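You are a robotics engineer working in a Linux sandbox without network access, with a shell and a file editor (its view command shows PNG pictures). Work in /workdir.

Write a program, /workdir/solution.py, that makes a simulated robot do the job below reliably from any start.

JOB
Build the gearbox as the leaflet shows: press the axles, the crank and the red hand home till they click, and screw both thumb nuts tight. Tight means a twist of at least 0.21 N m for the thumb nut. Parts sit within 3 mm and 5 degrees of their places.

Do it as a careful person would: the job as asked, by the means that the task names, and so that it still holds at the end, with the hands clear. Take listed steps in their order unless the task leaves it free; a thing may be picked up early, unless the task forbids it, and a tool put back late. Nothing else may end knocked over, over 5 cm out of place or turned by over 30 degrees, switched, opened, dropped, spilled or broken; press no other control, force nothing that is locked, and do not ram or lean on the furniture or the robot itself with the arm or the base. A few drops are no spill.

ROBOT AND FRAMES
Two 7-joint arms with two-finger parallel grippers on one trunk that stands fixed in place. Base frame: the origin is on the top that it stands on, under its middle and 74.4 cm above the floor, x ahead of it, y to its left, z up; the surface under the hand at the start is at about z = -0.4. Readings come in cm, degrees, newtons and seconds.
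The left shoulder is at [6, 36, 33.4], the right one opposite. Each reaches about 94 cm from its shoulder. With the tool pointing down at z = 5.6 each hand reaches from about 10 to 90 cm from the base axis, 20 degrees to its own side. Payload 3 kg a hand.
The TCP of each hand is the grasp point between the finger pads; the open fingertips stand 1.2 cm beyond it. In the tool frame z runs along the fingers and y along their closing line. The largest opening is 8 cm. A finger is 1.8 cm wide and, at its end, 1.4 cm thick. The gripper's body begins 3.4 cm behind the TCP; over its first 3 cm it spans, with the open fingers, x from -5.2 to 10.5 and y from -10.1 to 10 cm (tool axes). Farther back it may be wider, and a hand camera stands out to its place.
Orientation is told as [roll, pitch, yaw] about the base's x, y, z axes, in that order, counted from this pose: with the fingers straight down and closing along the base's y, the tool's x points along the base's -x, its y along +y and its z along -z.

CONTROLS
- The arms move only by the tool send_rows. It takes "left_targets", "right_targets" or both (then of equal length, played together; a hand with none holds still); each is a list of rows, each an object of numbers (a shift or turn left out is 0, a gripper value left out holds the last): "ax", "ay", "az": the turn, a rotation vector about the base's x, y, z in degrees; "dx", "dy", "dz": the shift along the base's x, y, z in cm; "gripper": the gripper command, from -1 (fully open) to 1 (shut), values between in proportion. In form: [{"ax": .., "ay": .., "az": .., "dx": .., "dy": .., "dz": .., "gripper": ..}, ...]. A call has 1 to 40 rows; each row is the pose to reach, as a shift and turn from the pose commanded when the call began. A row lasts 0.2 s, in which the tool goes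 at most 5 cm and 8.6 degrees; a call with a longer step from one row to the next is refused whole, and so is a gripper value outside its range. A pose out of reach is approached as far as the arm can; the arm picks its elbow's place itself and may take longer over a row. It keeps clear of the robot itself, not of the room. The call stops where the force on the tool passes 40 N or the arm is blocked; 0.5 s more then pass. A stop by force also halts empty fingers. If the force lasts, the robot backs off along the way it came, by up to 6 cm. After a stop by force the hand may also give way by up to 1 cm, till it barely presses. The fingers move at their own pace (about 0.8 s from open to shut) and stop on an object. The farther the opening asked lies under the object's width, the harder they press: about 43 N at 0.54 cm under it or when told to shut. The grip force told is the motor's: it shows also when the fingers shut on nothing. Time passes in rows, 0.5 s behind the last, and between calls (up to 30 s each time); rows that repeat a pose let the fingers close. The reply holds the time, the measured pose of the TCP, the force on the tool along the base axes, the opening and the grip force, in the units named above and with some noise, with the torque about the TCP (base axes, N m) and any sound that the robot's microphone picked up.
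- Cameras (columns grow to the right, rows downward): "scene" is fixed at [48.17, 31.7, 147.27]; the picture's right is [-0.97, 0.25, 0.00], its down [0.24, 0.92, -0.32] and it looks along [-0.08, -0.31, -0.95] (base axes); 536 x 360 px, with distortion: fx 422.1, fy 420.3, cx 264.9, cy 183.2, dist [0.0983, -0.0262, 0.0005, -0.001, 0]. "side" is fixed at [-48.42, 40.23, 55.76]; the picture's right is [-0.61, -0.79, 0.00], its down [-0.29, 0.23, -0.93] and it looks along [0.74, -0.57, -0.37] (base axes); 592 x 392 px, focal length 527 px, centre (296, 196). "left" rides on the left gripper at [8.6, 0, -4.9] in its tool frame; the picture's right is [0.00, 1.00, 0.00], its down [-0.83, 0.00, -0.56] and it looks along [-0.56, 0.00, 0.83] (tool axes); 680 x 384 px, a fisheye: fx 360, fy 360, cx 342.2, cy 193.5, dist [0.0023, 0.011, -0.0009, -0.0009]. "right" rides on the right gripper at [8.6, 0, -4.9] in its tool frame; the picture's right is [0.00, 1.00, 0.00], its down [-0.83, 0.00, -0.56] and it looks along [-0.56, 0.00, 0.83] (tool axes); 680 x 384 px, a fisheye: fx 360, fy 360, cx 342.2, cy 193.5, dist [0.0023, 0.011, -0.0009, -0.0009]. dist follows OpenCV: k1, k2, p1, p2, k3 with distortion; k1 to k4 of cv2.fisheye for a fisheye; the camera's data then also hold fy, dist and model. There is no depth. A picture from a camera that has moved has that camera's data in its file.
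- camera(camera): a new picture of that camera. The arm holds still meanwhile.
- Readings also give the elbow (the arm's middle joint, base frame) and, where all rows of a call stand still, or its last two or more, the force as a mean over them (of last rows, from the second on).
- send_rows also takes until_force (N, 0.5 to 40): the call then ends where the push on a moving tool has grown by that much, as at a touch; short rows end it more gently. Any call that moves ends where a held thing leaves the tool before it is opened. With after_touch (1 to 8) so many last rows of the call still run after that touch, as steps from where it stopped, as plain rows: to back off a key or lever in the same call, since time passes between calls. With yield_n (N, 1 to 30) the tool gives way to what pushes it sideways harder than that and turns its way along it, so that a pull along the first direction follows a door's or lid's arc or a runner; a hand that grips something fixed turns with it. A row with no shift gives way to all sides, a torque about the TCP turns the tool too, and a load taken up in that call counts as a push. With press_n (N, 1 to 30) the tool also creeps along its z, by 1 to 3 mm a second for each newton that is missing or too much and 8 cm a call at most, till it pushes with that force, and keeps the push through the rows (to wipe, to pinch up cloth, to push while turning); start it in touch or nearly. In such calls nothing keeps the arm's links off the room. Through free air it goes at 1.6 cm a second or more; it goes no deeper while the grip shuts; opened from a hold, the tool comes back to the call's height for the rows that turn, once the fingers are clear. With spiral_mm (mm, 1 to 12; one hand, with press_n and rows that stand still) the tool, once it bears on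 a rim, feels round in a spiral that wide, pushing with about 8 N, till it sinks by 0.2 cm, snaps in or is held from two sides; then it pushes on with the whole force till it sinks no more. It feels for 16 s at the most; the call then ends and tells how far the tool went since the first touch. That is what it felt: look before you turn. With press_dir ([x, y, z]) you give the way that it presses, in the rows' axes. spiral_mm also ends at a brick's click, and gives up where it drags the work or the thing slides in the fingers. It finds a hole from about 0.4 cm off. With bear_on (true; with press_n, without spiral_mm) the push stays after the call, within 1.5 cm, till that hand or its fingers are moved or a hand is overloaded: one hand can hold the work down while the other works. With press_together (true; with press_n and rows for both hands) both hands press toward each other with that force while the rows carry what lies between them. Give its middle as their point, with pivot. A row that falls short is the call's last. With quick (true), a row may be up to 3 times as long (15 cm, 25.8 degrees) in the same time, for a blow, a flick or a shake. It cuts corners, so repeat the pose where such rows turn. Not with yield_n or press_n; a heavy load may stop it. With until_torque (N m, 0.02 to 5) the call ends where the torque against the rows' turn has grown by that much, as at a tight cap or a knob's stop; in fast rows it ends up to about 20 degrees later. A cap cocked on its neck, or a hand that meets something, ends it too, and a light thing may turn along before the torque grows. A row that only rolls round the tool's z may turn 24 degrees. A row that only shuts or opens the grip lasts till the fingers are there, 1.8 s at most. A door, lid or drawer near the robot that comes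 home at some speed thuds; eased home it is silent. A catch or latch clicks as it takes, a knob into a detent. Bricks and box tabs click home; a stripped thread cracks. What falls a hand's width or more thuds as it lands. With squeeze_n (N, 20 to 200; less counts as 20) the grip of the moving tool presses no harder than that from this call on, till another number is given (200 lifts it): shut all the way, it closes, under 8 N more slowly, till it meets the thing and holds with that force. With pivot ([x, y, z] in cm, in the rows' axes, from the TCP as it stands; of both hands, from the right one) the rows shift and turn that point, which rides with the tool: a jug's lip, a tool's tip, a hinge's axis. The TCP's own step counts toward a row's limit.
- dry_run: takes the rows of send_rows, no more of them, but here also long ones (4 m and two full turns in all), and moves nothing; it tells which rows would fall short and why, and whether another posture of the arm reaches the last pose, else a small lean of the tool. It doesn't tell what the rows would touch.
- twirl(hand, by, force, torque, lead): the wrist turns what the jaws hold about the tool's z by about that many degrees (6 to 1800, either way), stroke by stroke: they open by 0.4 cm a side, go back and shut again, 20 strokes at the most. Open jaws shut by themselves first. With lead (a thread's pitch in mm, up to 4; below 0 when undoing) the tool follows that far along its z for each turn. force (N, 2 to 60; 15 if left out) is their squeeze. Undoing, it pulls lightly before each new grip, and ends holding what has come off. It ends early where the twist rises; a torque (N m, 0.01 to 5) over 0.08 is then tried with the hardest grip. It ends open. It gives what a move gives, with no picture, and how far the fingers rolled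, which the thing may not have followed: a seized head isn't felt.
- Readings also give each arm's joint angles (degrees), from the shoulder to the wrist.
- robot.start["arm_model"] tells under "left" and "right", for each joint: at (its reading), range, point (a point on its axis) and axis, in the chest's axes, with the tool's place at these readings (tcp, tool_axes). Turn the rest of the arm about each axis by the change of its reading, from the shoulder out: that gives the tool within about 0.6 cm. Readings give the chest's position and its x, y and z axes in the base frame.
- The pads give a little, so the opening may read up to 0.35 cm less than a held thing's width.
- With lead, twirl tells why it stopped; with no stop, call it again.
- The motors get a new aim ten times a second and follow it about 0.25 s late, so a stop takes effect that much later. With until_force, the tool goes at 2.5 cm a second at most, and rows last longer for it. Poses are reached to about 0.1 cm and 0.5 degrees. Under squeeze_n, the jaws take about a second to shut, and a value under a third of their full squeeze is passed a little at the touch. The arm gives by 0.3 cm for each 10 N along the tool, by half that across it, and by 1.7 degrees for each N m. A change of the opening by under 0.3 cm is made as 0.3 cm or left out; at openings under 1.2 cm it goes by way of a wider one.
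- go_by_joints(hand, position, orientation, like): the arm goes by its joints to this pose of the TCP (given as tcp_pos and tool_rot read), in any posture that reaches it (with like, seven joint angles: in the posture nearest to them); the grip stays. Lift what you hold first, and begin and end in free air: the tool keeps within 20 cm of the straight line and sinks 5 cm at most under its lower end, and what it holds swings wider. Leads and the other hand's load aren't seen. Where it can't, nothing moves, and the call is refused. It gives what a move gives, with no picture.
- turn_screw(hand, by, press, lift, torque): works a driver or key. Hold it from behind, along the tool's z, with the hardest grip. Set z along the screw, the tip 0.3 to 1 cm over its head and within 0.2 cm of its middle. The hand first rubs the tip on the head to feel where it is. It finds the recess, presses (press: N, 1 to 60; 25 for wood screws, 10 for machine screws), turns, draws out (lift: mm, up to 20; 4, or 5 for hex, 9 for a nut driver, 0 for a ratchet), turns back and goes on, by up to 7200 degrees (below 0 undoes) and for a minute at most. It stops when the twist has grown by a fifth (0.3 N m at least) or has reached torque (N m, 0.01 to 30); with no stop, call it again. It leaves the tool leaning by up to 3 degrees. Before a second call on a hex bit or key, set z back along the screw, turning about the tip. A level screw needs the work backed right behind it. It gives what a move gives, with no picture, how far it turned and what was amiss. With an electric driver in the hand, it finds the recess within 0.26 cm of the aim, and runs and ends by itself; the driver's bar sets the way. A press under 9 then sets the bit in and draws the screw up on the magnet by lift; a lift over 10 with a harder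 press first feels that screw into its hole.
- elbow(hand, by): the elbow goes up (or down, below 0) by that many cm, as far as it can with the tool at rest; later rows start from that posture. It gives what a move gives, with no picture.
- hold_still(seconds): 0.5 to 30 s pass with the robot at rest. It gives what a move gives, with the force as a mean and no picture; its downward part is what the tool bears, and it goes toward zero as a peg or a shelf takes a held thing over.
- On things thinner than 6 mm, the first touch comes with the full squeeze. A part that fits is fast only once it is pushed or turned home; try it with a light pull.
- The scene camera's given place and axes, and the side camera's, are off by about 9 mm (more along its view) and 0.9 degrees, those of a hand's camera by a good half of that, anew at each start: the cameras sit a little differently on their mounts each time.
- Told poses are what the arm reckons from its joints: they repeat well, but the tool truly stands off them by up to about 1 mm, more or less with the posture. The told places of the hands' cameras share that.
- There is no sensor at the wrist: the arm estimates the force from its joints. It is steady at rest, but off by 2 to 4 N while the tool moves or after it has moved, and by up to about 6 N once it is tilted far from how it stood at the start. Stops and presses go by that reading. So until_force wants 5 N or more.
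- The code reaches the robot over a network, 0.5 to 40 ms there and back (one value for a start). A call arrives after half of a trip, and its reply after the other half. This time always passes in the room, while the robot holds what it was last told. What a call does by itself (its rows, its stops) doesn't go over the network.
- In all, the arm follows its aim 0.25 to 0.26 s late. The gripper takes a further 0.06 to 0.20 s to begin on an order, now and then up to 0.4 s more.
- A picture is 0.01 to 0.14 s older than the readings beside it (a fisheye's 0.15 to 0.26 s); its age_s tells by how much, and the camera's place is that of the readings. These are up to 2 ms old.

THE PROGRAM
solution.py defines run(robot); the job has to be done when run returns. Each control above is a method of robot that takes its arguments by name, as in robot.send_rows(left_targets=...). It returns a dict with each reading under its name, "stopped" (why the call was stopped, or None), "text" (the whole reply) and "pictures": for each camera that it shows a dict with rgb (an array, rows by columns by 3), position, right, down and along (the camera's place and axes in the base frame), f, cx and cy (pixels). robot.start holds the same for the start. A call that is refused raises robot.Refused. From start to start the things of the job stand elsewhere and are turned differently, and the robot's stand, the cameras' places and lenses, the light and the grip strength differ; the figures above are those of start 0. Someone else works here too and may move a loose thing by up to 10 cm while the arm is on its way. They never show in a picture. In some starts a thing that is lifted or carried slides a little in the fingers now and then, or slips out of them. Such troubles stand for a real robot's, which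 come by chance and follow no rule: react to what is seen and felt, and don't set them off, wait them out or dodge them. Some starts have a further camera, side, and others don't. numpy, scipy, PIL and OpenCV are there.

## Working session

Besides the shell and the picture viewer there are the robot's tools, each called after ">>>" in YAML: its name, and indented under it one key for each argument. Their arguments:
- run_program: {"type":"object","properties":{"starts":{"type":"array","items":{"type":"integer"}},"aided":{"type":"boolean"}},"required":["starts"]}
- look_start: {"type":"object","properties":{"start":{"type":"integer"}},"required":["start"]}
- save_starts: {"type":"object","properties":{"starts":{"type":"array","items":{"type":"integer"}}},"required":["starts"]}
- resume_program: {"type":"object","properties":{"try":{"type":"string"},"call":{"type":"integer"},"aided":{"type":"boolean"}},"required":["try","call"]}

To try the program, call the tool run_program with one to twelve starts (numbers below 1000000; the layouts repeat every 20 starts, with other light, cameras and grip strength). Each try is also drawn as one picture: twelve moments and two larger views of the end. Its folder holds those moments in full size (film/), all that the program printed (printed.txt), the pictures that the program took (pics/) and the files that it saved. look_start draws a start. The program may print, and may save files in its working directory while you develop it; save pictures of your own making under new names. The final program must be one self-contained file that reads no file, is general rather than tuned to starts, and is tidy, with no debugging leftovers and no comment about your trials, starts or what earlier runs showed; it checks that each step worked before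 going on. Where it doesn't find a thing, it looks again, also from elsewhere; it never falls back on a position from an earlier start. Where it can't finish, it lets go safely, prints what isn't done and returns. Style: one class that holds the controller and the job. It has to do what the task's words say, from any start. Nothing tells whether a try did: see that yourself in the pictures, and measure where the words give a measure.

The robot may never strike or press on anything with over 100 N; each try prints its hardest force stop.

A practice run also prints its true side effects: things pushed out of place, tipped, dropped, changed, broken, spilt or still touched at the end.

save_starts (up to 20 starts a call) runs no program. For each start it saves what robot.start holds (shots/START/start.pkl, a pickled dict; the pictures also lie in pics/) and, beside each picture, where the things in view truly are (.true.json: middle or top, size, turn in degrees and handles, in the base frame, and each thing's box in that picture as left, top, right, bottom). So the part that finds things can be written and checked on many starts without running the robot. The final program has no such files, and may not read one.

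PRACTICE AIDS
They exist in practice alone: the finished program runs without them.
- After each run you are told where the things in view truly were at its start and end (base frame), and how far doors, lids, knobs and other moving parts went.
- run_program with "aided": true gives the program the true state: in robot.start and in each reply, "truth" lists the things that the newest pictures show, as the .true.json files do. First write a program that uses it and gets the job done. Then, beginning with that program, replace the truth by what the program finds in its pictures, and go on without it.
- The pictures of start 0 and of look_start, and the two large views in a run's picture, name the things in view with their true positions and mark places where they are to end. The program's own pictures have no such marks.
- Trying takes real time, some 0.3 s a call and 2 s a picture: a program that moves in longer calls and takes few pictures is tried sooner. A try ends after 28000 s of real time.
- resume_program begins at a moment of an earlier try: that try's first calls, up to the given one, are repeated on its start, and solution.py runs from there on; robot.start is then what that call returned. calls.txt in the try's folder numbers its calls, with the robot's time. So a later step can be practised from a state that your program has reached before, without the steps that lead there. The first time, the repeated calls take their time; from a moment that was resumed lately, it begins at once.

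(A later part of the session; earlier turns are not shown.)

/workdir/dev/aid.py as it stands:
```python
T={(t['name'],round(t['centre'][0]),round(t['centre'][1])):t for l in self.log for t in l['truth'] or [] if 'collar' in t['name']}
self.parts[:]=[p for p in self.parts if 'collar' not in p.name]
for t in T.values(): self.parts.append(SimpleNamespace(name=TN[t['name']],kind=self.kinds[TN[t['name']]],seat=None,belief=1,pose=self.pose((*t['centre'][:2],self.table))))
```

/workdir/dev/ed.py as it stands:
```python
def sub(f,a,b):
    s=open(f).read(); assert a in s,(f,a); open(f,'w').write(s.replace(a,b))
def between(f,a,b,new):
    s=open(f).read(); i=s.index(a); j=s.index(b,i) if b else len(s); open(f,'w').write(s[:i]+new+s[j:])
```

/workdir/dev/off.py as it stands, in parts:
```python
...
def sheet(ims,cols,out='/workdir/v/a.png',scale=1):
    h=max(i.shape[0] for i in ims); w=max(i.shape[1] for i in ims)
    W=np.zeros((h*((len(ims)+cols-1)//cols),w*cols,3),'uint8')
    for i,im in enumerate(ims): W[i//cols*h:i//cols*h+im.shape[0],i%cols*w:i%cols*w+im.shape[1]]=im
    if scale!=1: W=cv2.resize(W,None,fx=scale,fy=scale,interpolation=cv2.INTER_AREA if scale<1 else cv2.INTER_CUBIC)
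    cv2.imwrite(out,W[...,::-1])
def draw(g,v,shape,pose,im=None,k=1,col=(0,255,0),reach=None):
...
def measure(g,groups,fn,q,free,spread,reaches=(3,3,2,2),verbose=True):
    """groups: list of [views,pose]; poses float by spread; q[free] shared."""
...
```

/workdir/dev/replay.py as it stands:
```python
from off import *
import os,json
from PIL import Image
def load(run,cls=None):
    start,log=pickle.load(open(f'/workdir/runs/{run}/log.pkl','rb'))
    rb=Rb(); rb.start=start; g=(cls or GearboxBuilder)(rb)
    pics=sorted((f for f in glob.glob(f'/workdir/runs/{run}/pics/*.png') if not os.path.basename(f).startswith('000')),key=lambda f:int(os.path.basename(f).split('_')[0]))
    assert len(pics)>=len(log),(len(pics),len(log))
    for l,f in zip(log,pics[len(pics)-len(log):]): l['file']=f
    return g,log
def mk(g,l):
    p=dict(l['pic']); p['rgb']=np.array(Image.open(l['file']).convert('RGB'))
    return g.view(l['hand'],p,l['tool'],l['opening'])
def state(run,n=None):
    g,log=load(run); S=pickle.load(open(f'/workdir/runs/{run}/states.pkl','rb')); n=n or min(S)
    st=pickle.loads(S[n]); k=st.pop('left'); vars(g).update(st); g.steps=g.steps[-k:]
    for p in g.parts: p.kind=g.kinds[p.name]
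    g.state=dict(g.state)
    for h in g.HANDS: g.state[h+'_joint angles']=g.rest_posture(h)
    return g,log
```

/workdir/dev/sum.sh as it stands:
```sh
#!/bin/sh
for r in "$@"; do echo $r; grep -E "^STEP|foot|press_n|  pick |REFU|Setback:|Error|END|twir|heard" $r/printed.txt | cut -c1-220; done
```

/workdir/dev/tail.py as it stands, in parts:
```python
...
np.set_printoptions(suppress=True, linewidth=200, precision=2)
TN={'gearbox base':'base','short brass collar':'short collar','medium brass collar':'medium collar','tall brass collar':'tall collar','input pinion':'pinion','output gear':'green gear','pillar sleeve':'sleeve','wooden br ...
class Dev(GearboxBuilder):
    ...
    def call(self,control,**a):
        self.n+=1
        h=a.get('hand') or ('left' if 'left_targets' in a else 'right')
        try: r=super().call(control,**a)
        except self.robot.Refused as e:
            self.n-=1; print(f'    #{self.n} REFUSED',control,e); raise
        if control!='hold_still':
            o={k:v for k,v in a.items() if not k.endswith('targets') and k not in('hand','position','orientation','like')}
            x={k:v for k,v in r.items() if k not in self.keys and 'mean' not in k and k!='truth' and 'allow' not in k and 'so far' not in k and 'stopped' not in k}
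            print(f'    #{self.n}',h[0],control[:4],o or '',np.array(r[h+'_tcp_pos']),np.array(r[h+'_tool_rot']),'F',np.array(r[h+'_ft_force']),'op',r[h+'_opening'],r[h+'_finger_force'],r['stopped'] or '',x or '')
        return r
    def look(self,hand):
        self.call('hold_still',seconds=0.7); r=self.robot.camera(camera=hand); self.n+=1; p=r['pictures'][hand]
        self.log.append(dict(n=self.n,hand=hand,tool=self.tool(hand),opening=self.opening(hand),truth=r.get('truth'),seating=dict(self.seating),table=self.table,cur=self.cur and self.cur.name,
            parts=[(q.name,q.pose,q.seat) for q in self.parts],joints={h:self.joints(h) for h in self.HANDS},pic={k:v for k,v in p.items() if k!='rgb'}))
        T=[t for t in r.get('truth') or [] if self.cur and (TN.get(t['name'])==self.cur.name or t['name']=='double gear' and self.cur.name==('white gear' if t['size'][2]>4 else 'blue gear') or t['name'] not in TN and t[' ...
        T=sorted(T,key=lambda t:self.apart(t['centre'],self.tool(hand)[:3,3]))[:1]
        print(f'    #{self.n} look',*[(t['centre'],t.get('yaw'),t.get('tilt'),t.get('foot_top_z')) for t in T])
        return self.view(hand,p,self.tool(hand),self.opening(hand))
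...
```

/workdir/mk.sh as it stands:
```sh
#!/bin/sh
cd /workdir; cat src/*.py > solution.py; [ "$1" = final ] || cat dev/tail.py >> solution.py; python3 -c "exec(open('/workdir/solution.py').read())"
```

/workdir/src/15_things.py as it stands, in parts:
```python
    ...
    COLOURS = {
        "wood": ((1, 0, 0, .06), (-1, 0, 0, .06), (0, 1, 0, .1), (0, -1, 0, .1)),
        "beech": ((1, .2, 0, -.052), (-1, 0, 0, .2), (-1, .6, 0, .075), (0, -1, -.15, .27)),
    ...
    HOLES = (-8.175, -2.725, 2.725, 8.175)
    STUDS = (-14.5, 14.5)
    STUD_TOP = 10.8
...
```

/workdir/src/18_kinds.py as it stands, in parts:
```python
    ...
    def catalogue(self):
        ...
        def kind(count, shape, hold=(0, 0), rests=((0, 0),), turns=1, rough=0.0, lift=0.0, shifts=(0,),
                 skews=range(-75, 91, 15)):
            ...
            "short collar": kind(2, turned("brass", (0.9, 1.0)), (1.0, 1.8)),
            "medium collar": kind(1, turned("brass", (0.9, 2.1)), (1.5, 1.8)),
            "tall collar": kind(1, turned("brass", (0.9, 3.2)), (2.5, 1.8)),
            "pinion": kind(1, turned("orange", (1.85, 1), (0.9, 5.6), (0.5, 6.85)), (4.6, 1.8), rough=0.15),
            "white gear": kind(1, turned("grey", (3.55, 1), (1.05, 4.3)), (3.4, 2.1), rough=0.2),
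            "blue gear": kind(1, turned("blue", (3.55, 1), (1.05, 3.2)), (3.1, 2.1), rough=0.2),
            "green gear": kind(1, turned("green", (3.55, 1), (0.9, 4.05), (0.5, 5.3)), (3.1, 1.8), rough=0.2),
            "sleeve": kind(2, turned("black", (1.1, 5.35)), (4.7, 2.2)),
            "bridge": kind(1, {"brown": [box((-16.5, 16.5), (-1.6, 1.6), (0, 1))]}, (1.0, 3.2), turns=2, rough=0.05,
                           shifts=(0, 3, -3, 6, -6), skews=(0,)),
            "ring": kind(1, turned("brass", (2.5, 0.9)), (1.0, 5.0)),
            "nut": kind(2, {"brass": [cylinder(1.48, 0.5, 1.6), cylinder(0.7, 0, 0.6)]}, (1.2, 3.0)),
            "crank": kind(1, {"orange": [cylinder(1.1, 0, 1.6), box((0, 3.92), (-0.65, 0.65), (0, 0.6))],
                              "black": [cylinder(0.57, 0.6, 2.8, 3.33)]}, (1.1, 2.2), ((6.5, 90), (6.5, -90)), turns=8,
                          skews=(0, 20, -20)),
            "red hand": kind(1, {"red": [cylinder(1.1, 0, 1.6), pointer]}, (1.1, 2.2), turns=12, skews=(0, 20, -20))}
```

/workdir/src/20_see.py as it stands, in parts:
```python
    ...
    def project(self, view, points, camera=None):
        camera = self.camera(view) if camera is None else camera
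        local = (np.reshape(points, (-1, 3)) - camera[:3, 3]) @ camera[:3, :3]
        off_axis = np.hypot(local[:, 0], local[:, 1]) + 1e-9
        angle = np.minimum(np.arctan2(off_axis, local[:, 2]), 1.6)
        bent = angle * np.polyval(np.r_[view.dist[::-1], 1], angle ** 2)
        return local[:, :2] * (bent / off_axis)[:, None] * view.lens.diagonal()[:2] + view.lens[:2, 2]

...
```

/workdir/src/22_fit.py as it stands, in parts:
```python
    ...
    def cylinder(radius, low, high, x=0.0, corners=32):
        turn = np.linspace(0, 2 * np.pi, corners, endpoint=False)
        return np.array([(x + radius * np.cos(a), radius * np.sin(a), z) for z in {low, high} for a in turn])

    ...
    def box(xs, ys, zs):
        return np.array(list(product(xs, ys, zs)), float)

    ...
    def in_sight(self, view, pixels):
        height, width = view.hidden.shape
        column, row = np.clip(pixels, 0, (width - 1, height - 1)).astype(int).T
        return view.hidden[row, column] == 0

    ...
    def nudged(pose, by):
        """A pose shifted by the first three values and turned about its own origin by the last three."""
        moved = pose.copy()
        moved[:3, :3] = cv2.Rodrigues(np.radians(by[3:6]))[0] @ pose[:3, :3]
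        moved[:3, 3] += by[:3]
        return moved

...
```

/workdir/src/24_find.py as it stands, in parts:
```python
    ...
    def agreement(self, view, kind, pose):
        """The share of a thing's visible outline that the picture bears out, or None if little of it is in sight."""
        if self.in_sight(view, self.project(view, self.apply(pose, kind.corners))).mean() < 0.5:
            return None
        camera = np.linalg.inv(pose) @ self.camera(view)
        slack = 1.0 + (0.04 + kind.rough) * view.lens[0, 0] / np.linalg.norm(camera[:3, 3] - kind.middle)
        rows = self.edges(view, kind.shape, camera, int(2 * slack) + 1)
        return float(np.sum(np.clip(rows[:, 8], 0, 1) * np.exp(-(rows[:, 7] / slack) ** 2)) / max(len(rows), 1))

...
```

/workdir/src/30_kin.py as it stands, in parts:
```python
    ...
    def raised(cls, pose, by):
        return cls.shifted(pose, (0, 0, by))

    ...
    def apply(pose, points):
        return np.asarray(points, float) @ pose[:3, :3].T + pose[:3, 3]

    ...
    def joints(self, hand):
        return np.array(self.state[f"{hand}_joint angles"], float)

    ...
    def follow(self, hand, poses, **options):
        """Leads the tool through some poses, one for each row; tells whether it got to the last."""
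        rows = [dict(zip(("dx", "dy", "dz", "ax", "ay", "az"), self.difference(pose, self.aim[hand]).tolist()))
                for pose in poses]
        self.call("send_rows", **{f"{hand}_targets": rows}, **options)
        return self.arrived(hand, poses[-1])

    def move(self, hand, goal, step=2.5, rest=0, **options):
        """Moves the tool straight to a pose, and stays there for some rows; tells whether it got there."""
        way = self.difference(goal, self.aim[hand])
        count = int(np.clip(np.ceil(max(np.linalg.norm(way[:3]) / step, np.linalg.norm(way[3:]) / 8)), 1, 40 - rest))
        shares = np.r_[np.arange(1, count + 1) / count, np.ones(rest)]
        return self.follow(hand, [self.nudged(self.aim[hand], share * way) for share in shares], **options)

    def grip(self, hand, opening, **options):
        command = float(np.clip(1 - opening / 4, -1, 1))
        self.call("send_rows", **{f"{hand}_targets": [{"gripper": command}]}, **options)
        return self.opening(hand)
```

View /workdir/v/b.png

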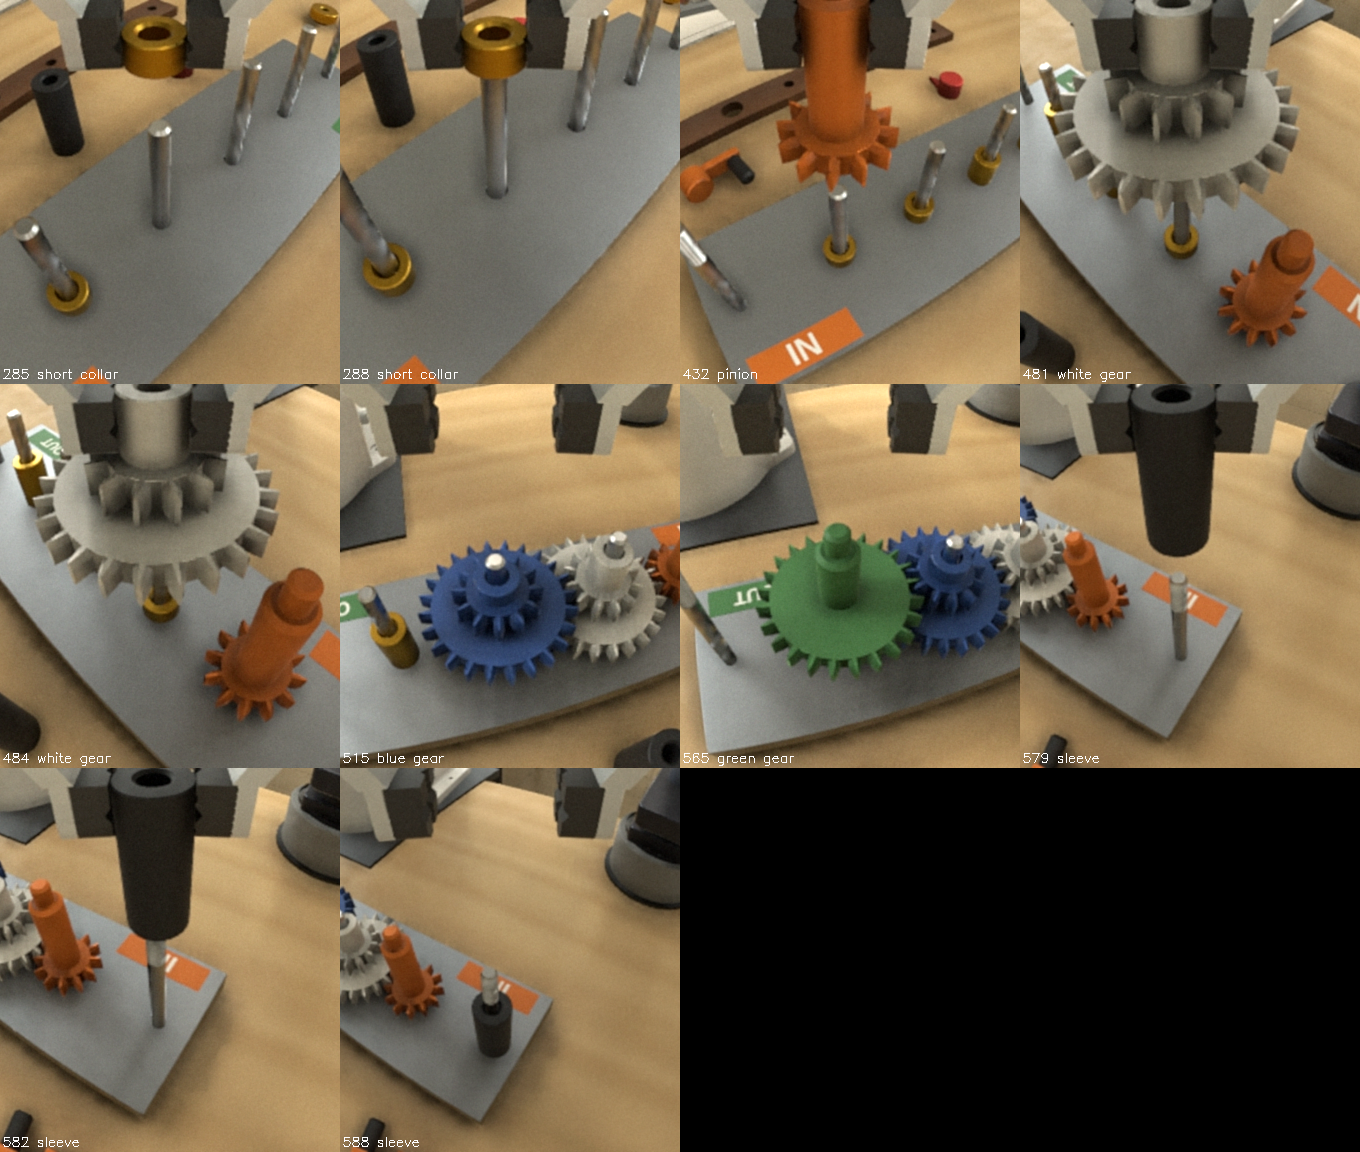

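View /workdir/v/a.png

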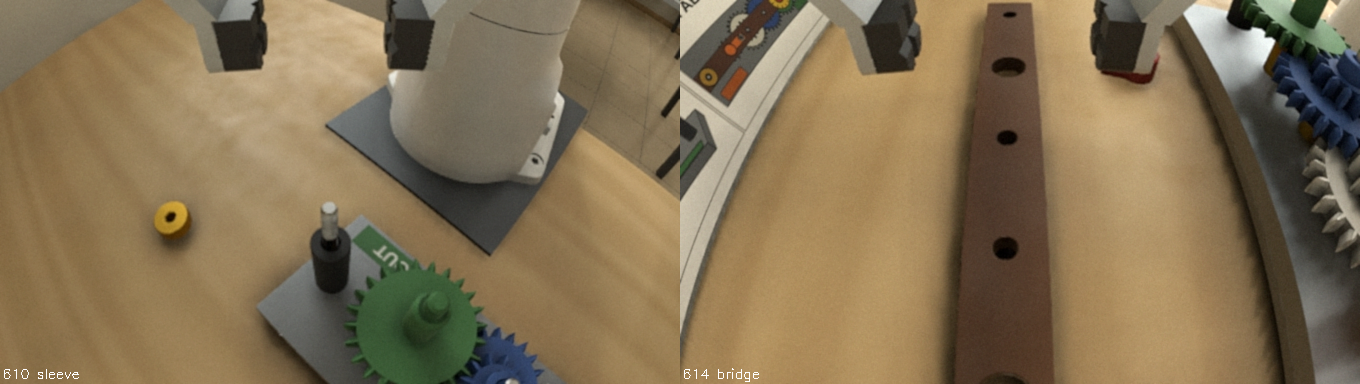

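```bash
cd /workdir && python3 - <<'E'
exec(open('dev/ed.py').read())
sub('src/15_things.py','        "wood": (','        "any": ((0, 0, 0, 1),),\n        "wood": (')
sub('src/24_find.py','''        if self.in_sight(view, self.project(view, self.apply(pose, kind.corners))).mean() < 0.5:
''','''        core = kind.middle + np.clip(kind.corners - kind.middle, -4, 4)
        if self.in_sight(view, self.project(view, self.apply(pose, core))).mean() < 0.5:
''')
E
cat > /tmp/a.py <<'E'
import sys; sys.path.insert(0,'/workdir/dev')
from replay import *
g,log=state('023_start0',610)
v=mk(g,[l for l in log if l['n']==614][0])
_,log0=load('017_start0'); V=[mk(g,l) for l in log0[-24:-20]]
b=[p for p in g.parts if p.name=='bridge'][0]
def fn(q): return {'brown':[g.box((-q[0],q[0]),(-q[1],q[1]),(0,1))],'any':[g.cylinder(r,1,1,s*x) for r,x in ((q[2],2.725),(q[3],8.175),(q[4],q[5])) for s in (1,-1)]}
G=[[[v]+[mk(g,l) for l in log0[19:27]],b.pose]]
q=measure(g,G,fn,[16.5,1.6,.5,1,.5,14.5],[0,1,2,3,4,5],(.3,.3,.1,0,0,1))
print(G[0][1][:3,3])
sheet([draw(g,x,fn(q),G[0][1],k=2)[::-1,::-1] for x in (v,G[0][0][6])],1)
E
python3 /tmp/a.py
```

```text
[16.43   1.574  0.477  0.976  0.464 14.492] 0.639
[16.417  1.559  0.466  0.966  0.449 14.488] 0.535
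[16.416  1.555  0.46   0.961  0.443 14.487] 0.474
[16.416  1.552  0.457  0.959  0.439 14.488] 0.467
[ 42.307 -17.056  -0.356]
```

View /workdir/v/a.png

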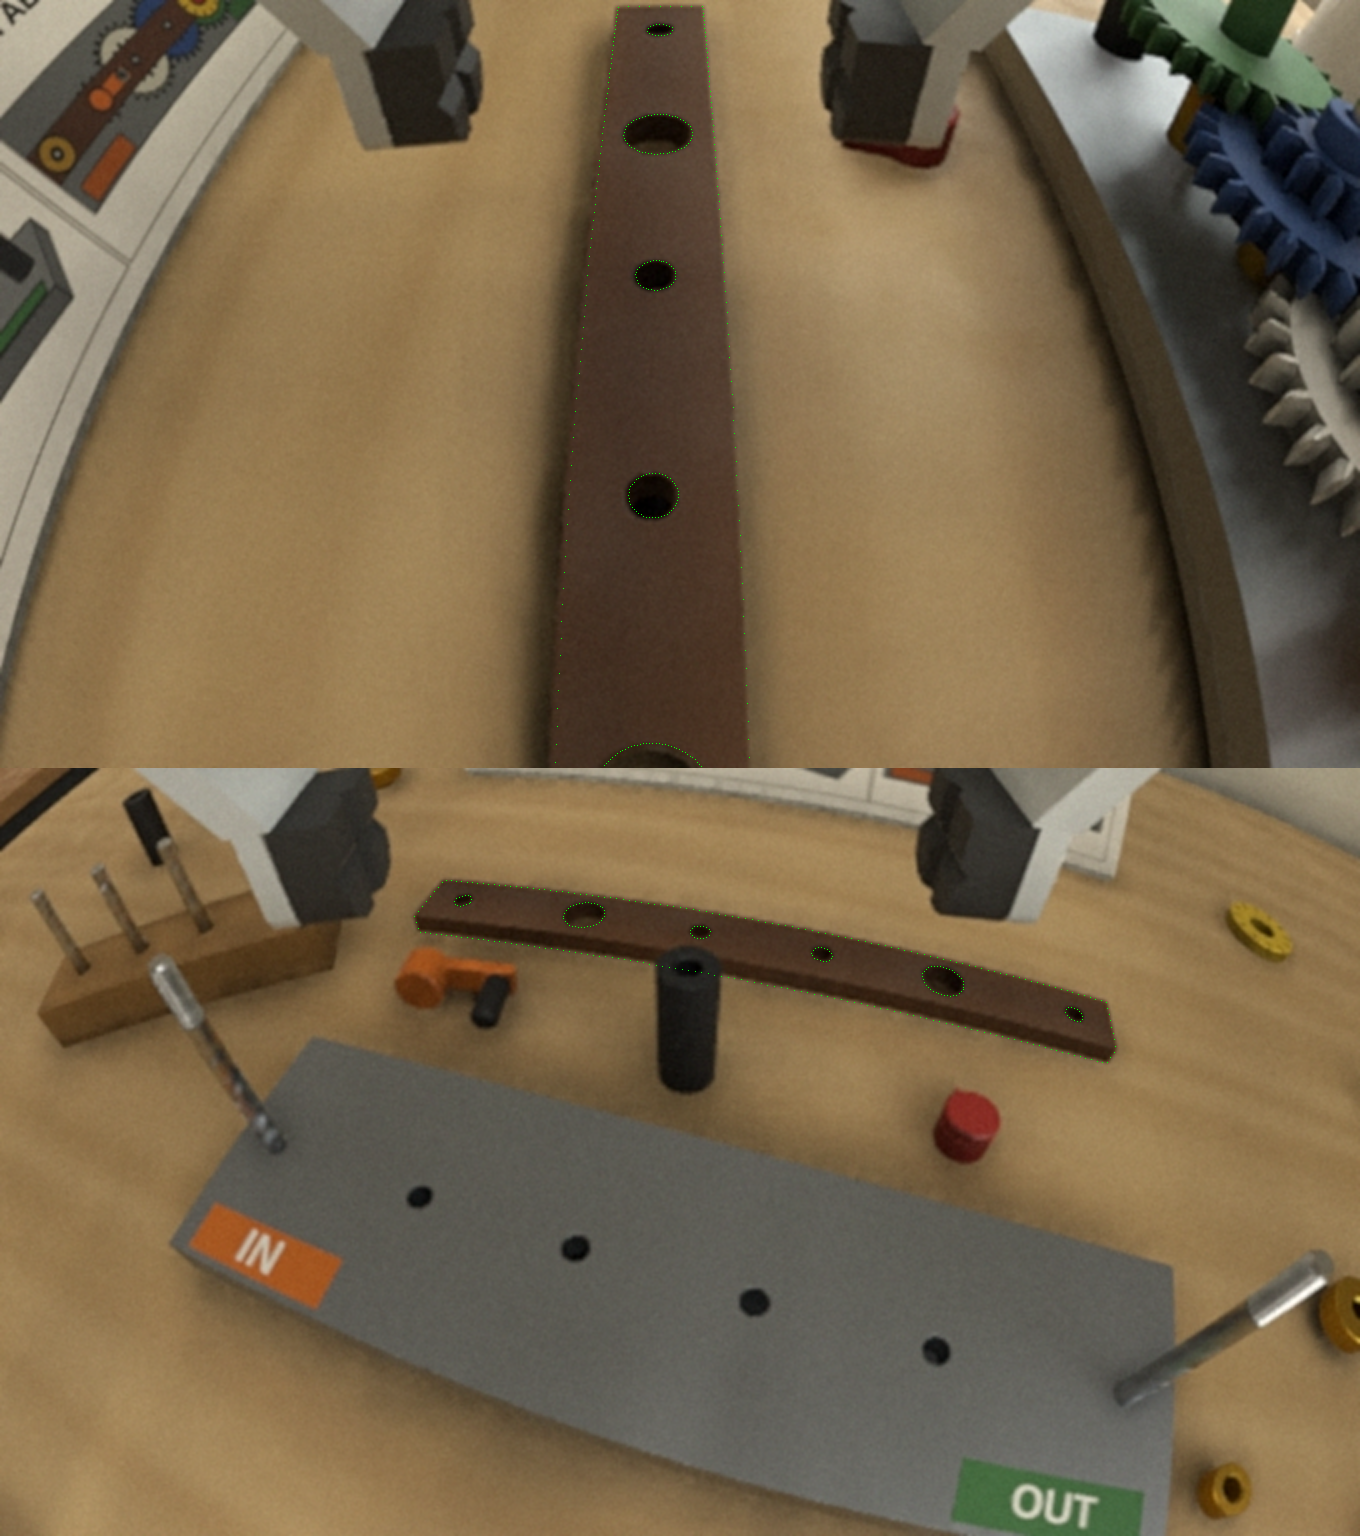

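```bash
cd /workdir && python3 - <<'E'
exec(open('dev/ed.py').read())
sub('src/18_kinds.py','''{"brown": [box((-16.5, 16.5), (-1.6, 1.6), (0, 1))]}, (1.0, 3.2), turns=2, rough=0.05,
                           shifts''','''{"brown": [box((-16.45, 16.45), (-1.58, 1.58), (0, 1))], "any": bearings}, (1.0, 3.2),
                           turns=2, rough=0.05, shifts''')
sub('src/18_kinds.py','''        return {
''','''        bearings = [cylinder(0.97 if 5 < abs(x) < 10 else 0.46, 1, 1, x) for x in self.HOLES + self.STUDS]
        return {
''')
sub('src/15_things.py','(-14.5, 14.5)','(-14.48, 14.48)')
E
echo "023_start0 610" > dev/resume.txt; ./mk.sh
```

```text
(no output)
```

>>> resume_program:
  try: "023_start0"
  call: 610
  aided: true

```text
start 0: the program ran to its end; ended at 1758 s after 158 calls; force stops 0; side effects: none; picture: runs/024_start0/film.png
truly, at the start (base frame, cm): gearbox base middle [25.8, -18.6, 5.0], turned -89.0 degrees; short brass collar middle [8.0, -50.9, 0.1], turned 122.0 degrees; short brass collar middle [24.2, -38.6, 0.1], turned -50.0 degrees; medium brass collar middle [46.3, -52.8, 0.7], turned 154.0 degrees; tall brass collar middle [22.3, -49.0, 1.2], turned 32.0 degrees; input pinion middle [13.9, -24.0, 3.1], turned -5.0 degrees; double gear middle [38.4, -61.4, 1.8], turned -18.0 degrees; double gear middle [52.9, 24.9, 1.2], turned -179.0 degrees; output gear middle [14.6, -65.0, 2.3], turned 40.0 degrees; pillar sleeve middle [42.7, 25.3, 2.3], turned -112.0 degrees; pillar sleeve middle [34.8, -16.2, 2.3], turned 81.0 degrees; wooden bridge middle [42.3, -17.0, 0.1], turned -85.0 degrees; scale ring middle [59.6, -46.7, 0.1], turned -3.0 degrees; steel axle middle [29.8, 15.4, 4.0], turned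 -147.0 degrees; steel axle middle [32.0, 12.1, 4.0], turned -147.0 degrees; steel axle middle [34.2, 8.7, 4.0], turned -147.0 degrees
truly, at the end (base frame, cm): gearbox base middle [25.6, -18.4, 5.0], turned -88.0 degrees; input pinion middle [25.3, -10.3, 6.1], turned -55.0 degrees; double gear middle [25.5, -15.7, 4.8], turned -31.0 degrees; double gear middle [25.7, -21.2, 5.3], turned 80.0 degrees; output gear middle [25.9, -26.6, 7.5], turned 52.0 degrees; pillar sleeve middle [25.0, -3.9, 4.3], turned -135.0 degrees; pillar sleeve middle [26.2, -32.9, 4.3], turned 92.0 degrees; wooden bridge middle [25.6, -18.4, 7.5], turned -88.0 degrees; scale ring middle [25.8, -26.6, 8.5], turned -104.0 degrees; steel axle middle [25.7, -21.2, 4.2], turned -116.0 degrees; thumb nut middle [25.0, -3.9, 8.8], turned 33.0 degrees; thumb nut middle [26.2, -32.9, 8.8], turned 75.0 degrees; crank middle [35.1, -5.7, 0.6], turned -77.0 degrees; indicator hand middle [35.9, -26.8, 0.5], turned 11.0 degrees; leaflet middle [66.6, -13.7, 12.9], turned -85.0 degrees
```

```bash
cd /workdir && r=$(ls -d runs/* | tail -1); sed -n '/^STEP/,$p' $r/printed.txt | head -24 | cut -c1-190; dev/sum.sh $r | cut -c1-200 | tail -n +4
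```

```text
STEP 610 bridge 0.0 t 780.1 real 0 base [ 25.84 -18.57  -0.29] -88.53
  pick bridge left [ 42.3  -17.07  -0.36] cost 0.03 [ 56.  36.   0. 106.  -0.  38. -29.]
    #611 l send  [ 26.17 -33.05  19.54] [   0.1    0.1 -133.6] F [ 0.1  0.6 -1.3] op 4.99 0.1  
    #612 l go_b  [ 42.28 -17.06   8.04] [  0.2  -0.2 -84.8] F [-0.4  0.3  0.2] op 4.99 0.0  
    #614 look ([42.3, -17.0, 0.1], -85.0, 0, [-0.4, 0.6])
    #615 l send  [ 42.35 -17.12   4.09] [  0.3   0.  -85.1] F [-0.2 -0.1 -0.6] op 4.99 0.0  
    #616 l send {'until_force': 12} [ 42.38 -17.04   1.03] [  0.3   0.1 -85.1] F [ 0.3  0.3 -0.5] op 4.99 0.1  
    #617 l send {'squeeze_n': 200} [ 42.35 -17.08   1.02] [  0.3   0.  -85.1] F [-0.5  0.8  0.7] op 3.12 42.9  
    #619 look ([42.3, -17.0, 0.1], -85.0, 0, [-0.4, 0.6])
    #620 l send  [ 42.41 -17.04   4.03] [  0.3   0.  -85.1] F [-0.5  0.1 -2.1] op 3.12 42.7  
    #621 l send  [ 42.39 -17.03   8.08] [  0.    0.  -85.1] F [ 0.1 -0.2 -1.4] op 3.12 42.9  
  picked at [ 42.36 -17.07  -0.36] belief 0.94 held [-0.03  0.    1.39]
    #622 l go_b  [ 25.88 -18.55  14.9 ] [  0.4   0.1 -88.8] F [ 0.3 -0.3 -0.7] op 3.12 42.7  
    #624 look ([25.8, -18.5, 14.0], -89.0, 0, [13.5, 14.5])
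    #625 l send  [ 25.76 -18.48  12.25] [  0.5   0.1 -88.8] F [ 1.3 -1.2 -1.7] op 3.12 43.4  
    #627 look ([25.7, -18.4, 11.4], -89.0, 0, [10.9, 11.9])
    #628 l send {'until_force': 7} [ 25.77 -18.57  11.12] [  0.5   0.1 -88.8] F [ 0.8 -1.3 -1.1] op 3.12 42.9  
  foot 10.018082530288043
    #629 l send {'until_force': 8} [ 25.82 -18.58   8.53] [  0.5  -0.2 -88.9] F [-1.  -4.3 -0.1] op 3.12 43.0  
  foot 7.428269869809718
  foot 7.428269869809718
    #630 l send  [ 25.81 -18.54   8.48] [  0.5  -0.2 -88.9] F [-1.  -0.3 -0.1] op 4.41 0.0  
    #631 l send  [ 25.83 -18.51  15.9 ] [  0.5  -0.2 -88.9] F [-0.2  0.1 -2. ] op 4.41 0.0  
    #633 look ([25.8, -18.5, 7.5], -89.0, 0, [7.0, 8.0])
  foot 10.018082530288043
  foot 7.428269869809718
  foot 7.428269869809718
STEP 633 ring 8.175 t 807.1 real 56 base [ 25.8  -18.57  -0.29] -88.54
  pick ring right [ 59.57 -46.75  -0.34] cost 0.12 [-11.  24.   0. 128.   0.  28.  21.]
  pick ring left [ 37.07 -18.95  -0.33] cost 0.17 [  61.   35.   -0.  109.   -0.   37. -135.]
  foot 9.660872121417222
  foot 9.160872121417222
  foot 9.160872121417222
STEP 683 nut -14.48 t 873.1 real 138 base [ 25.82 -18.69  -0.33] -88.43
  pick nut left [53.42 12.34 -0.33] cost 0.09 [ 27.  22.   0. 131.   0.  27.  35.]
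  foot 9.97613307302324
    #702 l twir {'by': 1800, 'force': 25, 'torque': 0.3, 'lead': 1.25} [25.42 -4.1  10.69] [ -0.1   0.2 101.6] F [-0.6 -0.7 -0.1] op 4.6 0.1  {'fingers rolled': 1070.0, 'strokes': 7}
  foot 9.48608499370384
    #703 l twir {'by': 1800, 'force': 25, 'torque': 0.3, 'lead': 1.25} [25.27 -3.98 10.46] [-0.1  0.4 61. ] F [ 0.1 -0.3 -1.4] op 4.52 0.1  {'fingers rolled': 940.0, 'strokes': 6}
  foot 9.256185875499499
    #704 l twir {'by': 1800, 'force': 25, 'torque': 0.3, 'lead': 1.25} [25.08 -3.92 10.36] [ -0.1   0.1 132.6] F [-0.2  0.2 -0.3] op 4.49 0.0 the twist at the wrist rose to the torque asked for {'fing
  foot 9.15604163768776
    #705 l twir {'by': 1800, 'force': 25, 'torque': 0.3, 'lead': 1.25} [25.1  -3.91 10.4 ] [   0.    -0.2 -143.5] F [ 0.4  0.4 -2.5] op 4.52 0.0 the twist at the wrist rose to the torque asked for {'f
  foot 9.195937548942442
    #706 l twir {'by': 1800, 'force': 25, 'torque': 0.3, 'lead': 1.25} [25.15 -3.91 10.38] [   0.    -0.1 -159.3] F [ 0.7 -0.2 -0.7] op 4.52 0.0 the twist at the wrist rose to the torque asked for {'f
  foot 9.17596673430291
    #707 l twir {'by': 1800, 'force': 25, 'torque': 0.3, 'lead': 1.25} [25.1  -3.96 10.49] [  0.    0.3 -12.2] F [-0.3 -1.5 -0.8] op 4.49 0.1 the twist at the wrist rose to the torque asked for {'fing
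  foot 9.286130711275483
    #708 l twir {'by': 1800, 'force': 25, 'torque': 0.3, 'lead': 1.25} [25.05 -3.95 10.51] [  -0.2   -0.3 -124.8] F [-1.  -0.6 -1.1] op 4.52 0.1 the twist at the wrist rose to the torque asked for {'f
  foot 9.305922534318269
    #709 l twir {'by': 1800, 'force': 25, 'torque': 0.3, 'lead': 1.25} [25.05 -3.92 10.55] [  -0.4   -0.2 -125.3] F [ 0.2 -1.2 -1.1] op 4.52 0.0 the twist at the wrist rose to the torque asked for {'f
  foot 9.345975337050449
  foot 9.345975337050449
STEP 713 nut 14.48 t 1254.8 real 1382 base [ 25.8  -18.61  -0.35] -88.44
  pick nut right [ 32.07 -45.38  -0.33] cost 0.61 [-11.   1.  -9. 162.  -0.  37.  -1.]
  pick nut left [ 37.01 -19.03  -0.33] cost 0.18 [ 61.  35.  -0. 109.   0.  37. -75.]
    #748 REFUSED go_by_joints it found no way there; nothing moved
  foot 10.020461550504901
    #756 l twir {'by': 1800, 'force': 25, 'torque': 0.3, 'lead': 1.25} [ 26.14 -32.88  10.9 ] [-0.4 -0.8 76. ] F [-1.1 -1.1 -1.6] op 4.49 0.1  {'fingers rolled': 600.0, 'strokes': 7}
  foot 9.710587934176681
    #757 l twir {'by': 1800, 'force': 25, 'torque': 0.3, 'lead': 1.25} [ 26.16 -32.89  10.68] [-1.1 -0.2 91.1] F [ 1.2 -0.2 -1.4] op 4.49 0.1  {'fingers rolled': 720.0, 'strokes': 5}
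  foot 9.490732352953392
    #758 l twir {'by': 1800, 'force': 25, 'torque': 0.3, 'lead': 1.25} [ 26.17 -32.86  10.4 ] [ -0.1   0.5 117.2] F [ 0.2 -0.3 -0.8] op 4.52 0.1  {'fingers rolled': 631.0, 'strokes': 7}
  foot 9.210550466808947
    #759 l twir {'by': 1800, 'force': 25, 'torque': 0.3, 'lead': 1.25} [ 26.18 -32.87  10.28] [  0.2  -0.9 -40.4] F [-0.1 -0.1  0.6] op 4.49 0.1 the twist at the wrist rose to the torque asked for {'f
  foot 9.090592775448375
    #760 l twir {'by': 1800, 'force': 25, 'torque': 0.3, 'lead': 1.25} [ 26.23 -32.86  10.29] [  0.5  -1.  -63.5] F [-0.2  0.4 -1.2] op 4.49 0.0  {'fingers rolled': 235.0, 'strokes': 6}
  foot 9.100678554110969
    #761 l twir {'by': 1800, 'force': 25, 'torque': 0.3, 'lead': 1.25} [ 26.18 -32.91  10.2 ] [  0.5  -0.6 -83. ] F [ 0.4 -0.2 -0.6] op 4.52 0.0 the twist at the wrist rose to the torque asked for {'f
  foot 9.010557440982625
    #762 l twir {'by': 1800, 'force': 25, 'torque': 0.3, 'lead': 1.25} [ 26.19 -32.86  10.19] [  0.6  -1.1 -82.5] F [ 0.7 -0.6  0.8] op 4.52 0.0 the twist at the wrist rose to the torque asked for {'f
  foot 9.00074583087048
    #763 l twir {'by': 1800, 'force': 25, 'torque': 0.3, 'lead': 1.25} [ 26.21 -32.83  10.22] [  0.   -1.1 -68.1] F [ 0.2 -1.   0.2] op 4.56 0.1 the twist at the wrist rose to the torque asked for {'f
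  foot 9.030662585756057
  foot 9.030662585756057
STEP 767 crank -8.175 t 1757.6 real 3038 base [ 25.62 -18.42  -0.33] -88.05
<run_path>.GearboxBuilder.Setback: no hand gets at the crank
END real 3038
```

```bash
cd /workdir; r=runs/024_start0; grep -A22 "#704 " $r/printed.txt | cut -c1-330 | grep -v "^right"; grep twir $r/printed.txt | sed -E 's/.*lead.: 1.25\}//' | cut -c1-260; grep "look" $r/printed.txt | tail -12 | cut -c1-100; tail -16 $r/calls.txt | tr '\n' ';'
```

```text
    #704 l twir {'by': 1800, 'force': 25, 'torque': 0.3, 'lead': 1.25} [25.08 -3.92 10.36] [ -0.1   0.1 132.6] F [-0.2  0.2 -0.3] op 4.49 0.0 the twist at the wrist rose to the torque asked for {'fingers rolled': 318.0, 'strokes': 5}
time: 1070.6
left_tcp_pos: [25.08, -3.92, 10.36]
left_tool_rot: [-0.1, 0.1, 132.6]
left_ft_force: [-0.2, 0.2, -0.3]
left_mean force: [-0.17, 0.14, -0.22]
left_wrist_torque: [0.0, 0.03, 0.07]
left_opening: 4.49
left_finger_force: 0.0
left_joint angles: [-2.9, 21.5, 61.2, 146.0, -40.9, 29.5, -133.9]
left_elbow: [21.61, 29.49, 61.39]
chest position: [-0.01, -0.0, 33.4]
chest axes: [[1.0, 0.0, 0.0], [0.0, 1.0, 0.0], [0.0, 0.0, 1.0]]
fingers rolled: 318.0
 [25.42 -4.1  10.69] [ -0.1   0.2 101.6] F [-0.6 -0.7 -0.1] op 4.6 0.1  {'fingers rolled': 1070.0, 'strokes': 7}
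 [25.27 -3.98 10.46] [-0.1  0.4 61. ] F [ 0.1 -0.3 -1.4] op 4.52 0.1  {'fingers rolled': 940.0, 'strokes': 6}
 [25.08 -3.92 10.36] [ -0.1   0.1 132.6] F [-0.2  0.2 -0.3] op 4.49 0.0 the twist at the wrist rose to the torque asked for {'fingers rolled': 318.0, 'strokes': 5}
 [25.1  -3.91 10.4 ] [   0.    -0.2 -143.5] F [ 0.4  0.4 -2.5] op 4.52 0.0 the twist at the wrist rose to the torque asked for {'fingers rolled': 255.0, 'strokes': 7}
 [25.15 -3.91 10.38] [   0.    -0.1 -159.3] F [ 0.7 -0.2 -0.7] op 4.52 0.0 the twist at the wrist rose to the torque asked for {'fingers rolled': 2.0, 'strokes': 2}
 [25.1  -3.96 10.49] [  0.    0.3 -12.2] F [-0.3 -1.5 -0.8] op 4.49 0.1 the twist at the wrist rose to the torque asked for {'fingers rolled': 204.0, 'strokes': 5}
 [25.05 -3.95 10.51] [  -0.2   -0.3 -124.8] F [-1.  -0.6 -1.1] op 4.52 0.1 the twist at the wrist rose to the torque asked for {'fingers rolled': 285.0, 'strokes': 5}
 [25.05 -3.92 10.55] [  -0.4   -0.2 -125.3] F [ 0.2 -1.2 -1.1] op 4.52 0.0 the twist at the wrist rose to the torque asked for {'fingers rolled': 174.0, 'strokes': 4}
 [ 26.14 -32.88  10.9 ] [-0.4 -0.8 76. ] F [-1.1 -1.1 -1.6] op 4.49 0.1  {'fingers rolled': 600.0, 'strokes': 7}
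 [ 26.16 -32.89  10.68] [-1.1 -0.2 91.1] F [ 1.2 -0.2 -1.4] op 4.49 0.1  {'fingers rolled': 720.0, 'strokes': 5}
 [ 26.17 -32.86  10.4 ] [ -0.1   0.5 117.2] F [ 0.2 -0.3 -0.8] op 4.52 0.1  {'fingers rolled': 631.0, 'strokes': 7}
 [ 26.18 -32.87  10.28] [  0.2  -0.9 -40.4] F [-0.1 -0.1  0.6] op 4.49 0.1 the twist at the wrist rose to the torque asked for {'fingers rolled': 241.0, 'strokes': 10}
 [ 26.23 -32.86  10.29] [  0.5  -1.  -63.5] F [-0.2  0.4 -1.2] op 4.49 0.0  {'fingers rolled': 235.0, 'strokes': 6}
 [ 26.18 -32.91  10.2 ] [  0.5  -0.6 -83. ] F [ 0.4 -0.2 -0.6] op 4.52 0.0 the twist at the wrist rose to the torque asked for {'fingers rolled': 165.0, 'strokes': 5}
 [ 26.19 -32.86  10.19] [  0.6  -1.1 -82.5] F [ 0.7 -0.6  0.8] op 4.52 0.0 the twist at the wrist rose to the torque asked for {'fingers rolled': 171.0, 'strokes': 4}
 [ 26.21 -32.83  10.22] [  0.   -1.1 -68.1] F [ 0.2 -1.   0.2] op 4.56 0.1 the twist at the wrist rose to the torque asked for {'fingers rolled': 143.0, 'strokes': 5}
    #697 look ([25.4, -4.2, 14.3], -141.0, 0, [13.4, 15.1])
    #700 look ([25.4, -4.1, 11.6], -141.0, 0, [10.8, 12.5])
    #713 look ([25.0, -3.9, 8.8], 32.0, 0, [8.0, 9.6])
    #719 look ([32.1, -45.4, 0.4], 69.0, 0, [-0.4, 1.2])
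    #724 look ([32.2, -45.3, 0.5], 69.0, 1, [-0.4, 1.3])
    #731 look ([37.0, -19.0, 0.5], 117.0, 1, [-0.3, 1.4])
    #735 look ([37.0, -19.0, 0.4], 117.0, 0, [-0.4, 1.2])
    #741 look ([37.0, -19.0, 0.4], 117.0, 0, [-0.4, 1.2])
    #746 look ([36.9, -19.0, 0.4], 117.0, 0, [-0.4, 1.2])
    #751 look ([26.2, -33.1, 14.2], 89.0, 0, [13.4, 15.0])
    #754 look ([26.1, -32.9, 11.7], 89.0, 0, [10.8, 12.5])
    #767 look ([26.2, -32.9, 8.8], 75.0, 0, [8.0, 9.6])
752 1307.3 s send_rows;753 1308.5 s hold_still;754 1308.5 s camera;755 1311.6 s send_rows;756 1374.2 s twirl;757 1433.9 s twirl;758 1502.2 s twirl;759 1580.1 s twirl;760 1640.8 s twirl;761 1683.9 s twirl;762 1716.4 s twirl;763 1754.1 s twirl;764 1755.3 s send_rows;765 1756.4 s send_rows;766 1757.6 s hold_still;767 1757.6 s camera;
```

View /workdir/runs/024_start0/film.png

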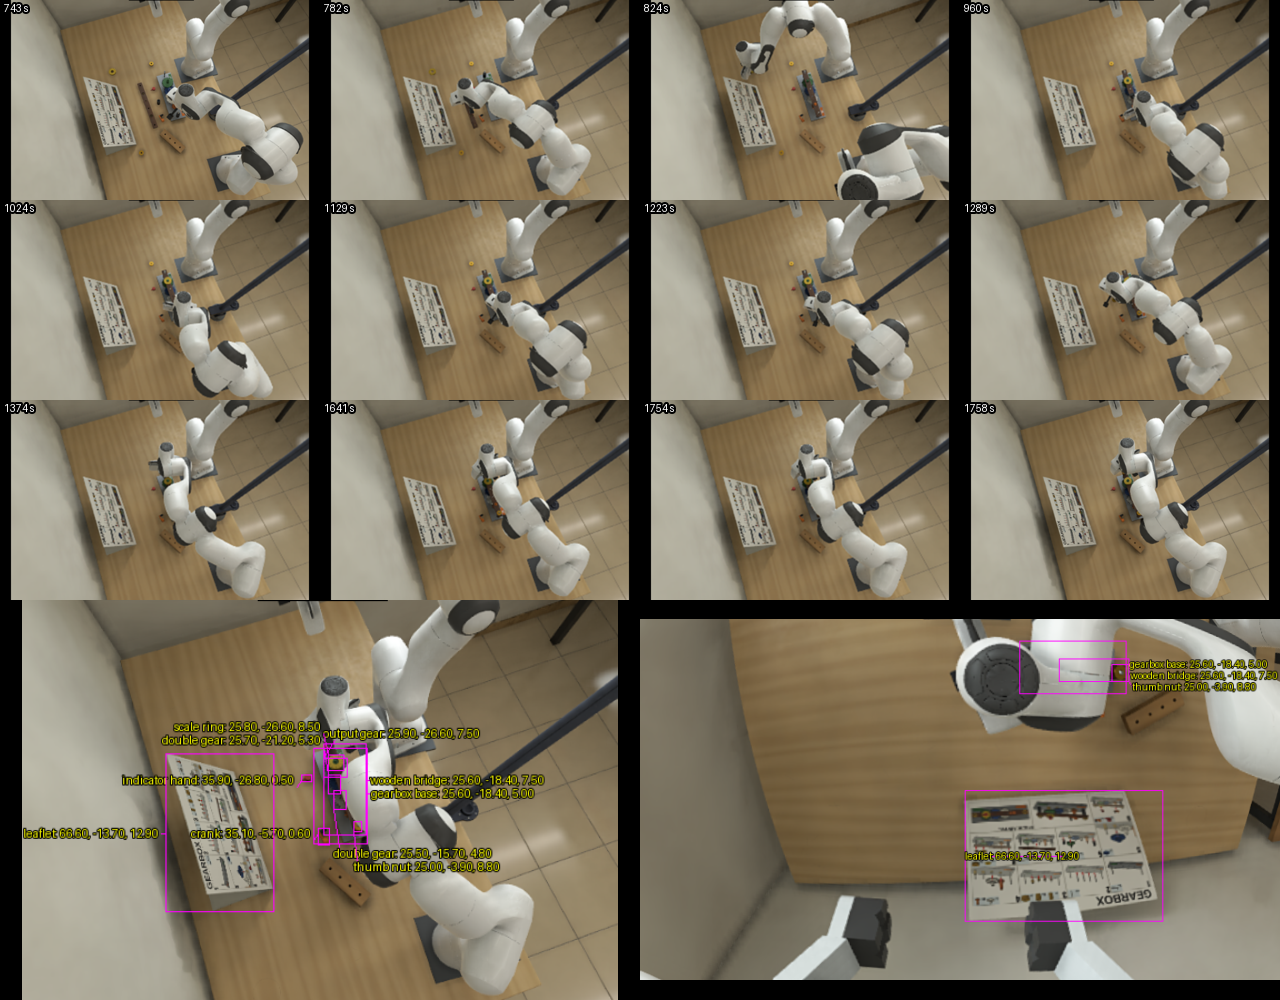

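```bash
cd /workdir && grep -E "#70[01] |picked" runs/024_start0/printed.txt | cut -c1-150; python3 - <<'E'
exec(open('dev/ed.py').read())
sub('dev/tail.py',"'op',r[h+'_opening']","'Tz',r[h+'_wrist_torque'][2],'op',r[h+'_opening']")
sub('dev/tail.py',"r['stopped'] or '',","(r['stopped'] or '').split(';')[0].split(': ')[-1][:70],")
sub('dev/tail.py',"'steel axle':'axle'}","'steel axle':'axle','thumb nut':'nut','indicator hand':'red hand','crank':'crank'}")
E
cat > dev/patch.py <<'E'
h='left'; self.cur=SimpleNamespace(name='nut')
self.move(h,self.raised(self.aim[h],-1.4),0.1,until_force=6); self.look(h)
self.move(h,self.raised(self.aim[h],-0.05))
def roll(by,step=23,lead=0,**o):
    n=int(np.ceil(abs(by)/step)); a=self.aim[h]
    ok=self.follow(h,[self.nudged(a,np.array([0,0,-lead*x/360,0,0,-x])) for x in np.linspace(0,by,n+1)[1:]],**o); print('      t',self.state['time'],'real',round(time.time()-self.t0),self.joints(h)); return ok
for k in range(12):
    self.grip(h,3.9); roll(-(110-self.joints(h)[6])); self.grip(h,0,squeeze_n=20)
    ok=roll(310,lead=.125,until_torque=0.12); self.look(h)
    if not ok: break
self.grip(h,3.9); self.look(h); roll(-(60-self.joints(h)[6])); self.grip(h,0,squeeze_n=200)
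for k in range(14):
    roll(3,1)
    if abs(self.state['left_wrist_torque'][2])>.45: break
self.look(h); print(self.state['text'])
self.grip(h,3.9); self.look(h)
self.steps=[]
E
echo "024_start0 683 701" > dev/resume.txt; ./mk.sh
```

```text
  picked at [ 42.36 -17.07  -0.36] belief 0.94 held [-0.03  0.    1.39]
  picked at [ 59.57 -46.72  -0.34] belief 0.83 held [-0.01 -0.    1.34]
  picked at [ 37.12 -18.92  -0.33] belief 0.87 held [-0.    0.    1.37]
  picked at [53.47 12.37 -0.33] belief 0.93 held [0.02 0.   1.55]
    #700 look ([25.4, -4.1, 11.6], -141.0, 0, [10.8, 12.5])
    #701 l send {'until_force': 7} [25.45 -4.14 11.18] [ -0.1   0.3 -88. ] F [ 0.1 -0.3 -1.1] op 2.92 42.8  
  picked at [ 32.16 -45.36  -0.33] belief 0.79 held [-0.41 -0.    1.49]
  picked at [ 36.98 -19.03  -0.33] belief 0.94 held [0.   0.   1.52]
```

>>> resume_program:
  try: "024_start0"
  call: 701
  aided: true

```text
start 0: the program ran to its end; ended at 926 s after 34 calls; force stops 0; side effects: none; picture: runs/025_start0/film.png
truly, at the start (base frame, cm): gearbox base middle [25.8, -18.6, 5.0], turned -89.0 degrees; short brass collar middle [8.0, -50.9, 0.1], turned 122.0 degrees; short brass collar middle [24.2, -38.6, 0.1], turned -50.0 degrees; medium brass collar middle [46.3, -52.8, 0.7], turned 154.0 degrees; tall brass collar middle [22.3, -49.0, 1.2], turned 32.0 degrees; input pinion middle [13.9, -24.0, 3.1], turned -5.0 degrees; double gear middle [38.4, -61.4, 1.8], turned -18.0 degrees; double gear middle [52.9, 24.9, 1.2], turned -179.0 degrees; output gear middle [14.6, -65.0, 2.3], turned 40.0 degrees; pillar sleeve middle [42.7, 25.3, 2.3], turned -112.0 degrees; pillar sleeve middle [34.8, -16.2, 2.3], turned 81.0 degrees; wooden bridge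 middle [42.3, -17.0, 0.1], turned -85.0 degrees; scale ring middle [59.6, -46.7, 0.1], turned -3.0 degrees; steel axle middle [29.8, 15.4, 4.0], turned -147.0 degrees; steel axle middle [32.0, 12.1, 4.0], turned -147.0 degrees; steel axle middle [34.2, 8.7, 4.0], turned -147.0 degrees
truly, at the end (base frame, cm): gearbox base middle [25.8, -18.6, 5.0], turned -89.0 degrees; input pinion middle [25.6, -10.4, 6.1], turned -56.0 degrees; double gear middle [25.7, -15.8, 4.8], turned -32.0 degrees; double gear middle [25.8, -21.3, 5.3], turned 79.0 degrees; output gear middle [25.9, -26.8, 7.5], turned 51.0 degrees; pillar sleeve middle [25.4, -4.1, 4.3], turned -136.0 degrees; pillar sleeve middle [26.1, -33.1, 4.3], turned 91.0 degrees; wooden bridge middle [25.8, -18.6, 7.5], turned -89.0 degrees; scale ring middle [56.8, -38.3, 0.1], turned 35.0 degrees; thumb nut middle [53.4, 12.3, 0.4], turned -32.0 degrees; thumb nut middle [32.1, -45.4, 0.4], turned 69.0 degrees; crank middle [35.1, -5.7, 0.6], turned -77.0 degrees; indicator hand middle [35.9, -26.8, 0.5], turned 11.0 degrees; axle holder middle [33.1, 10.4, 1.0], turned -57.0 degrees; leaflet middle [66.6, -13.7, 12.9], turned -85.0 degrees
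```

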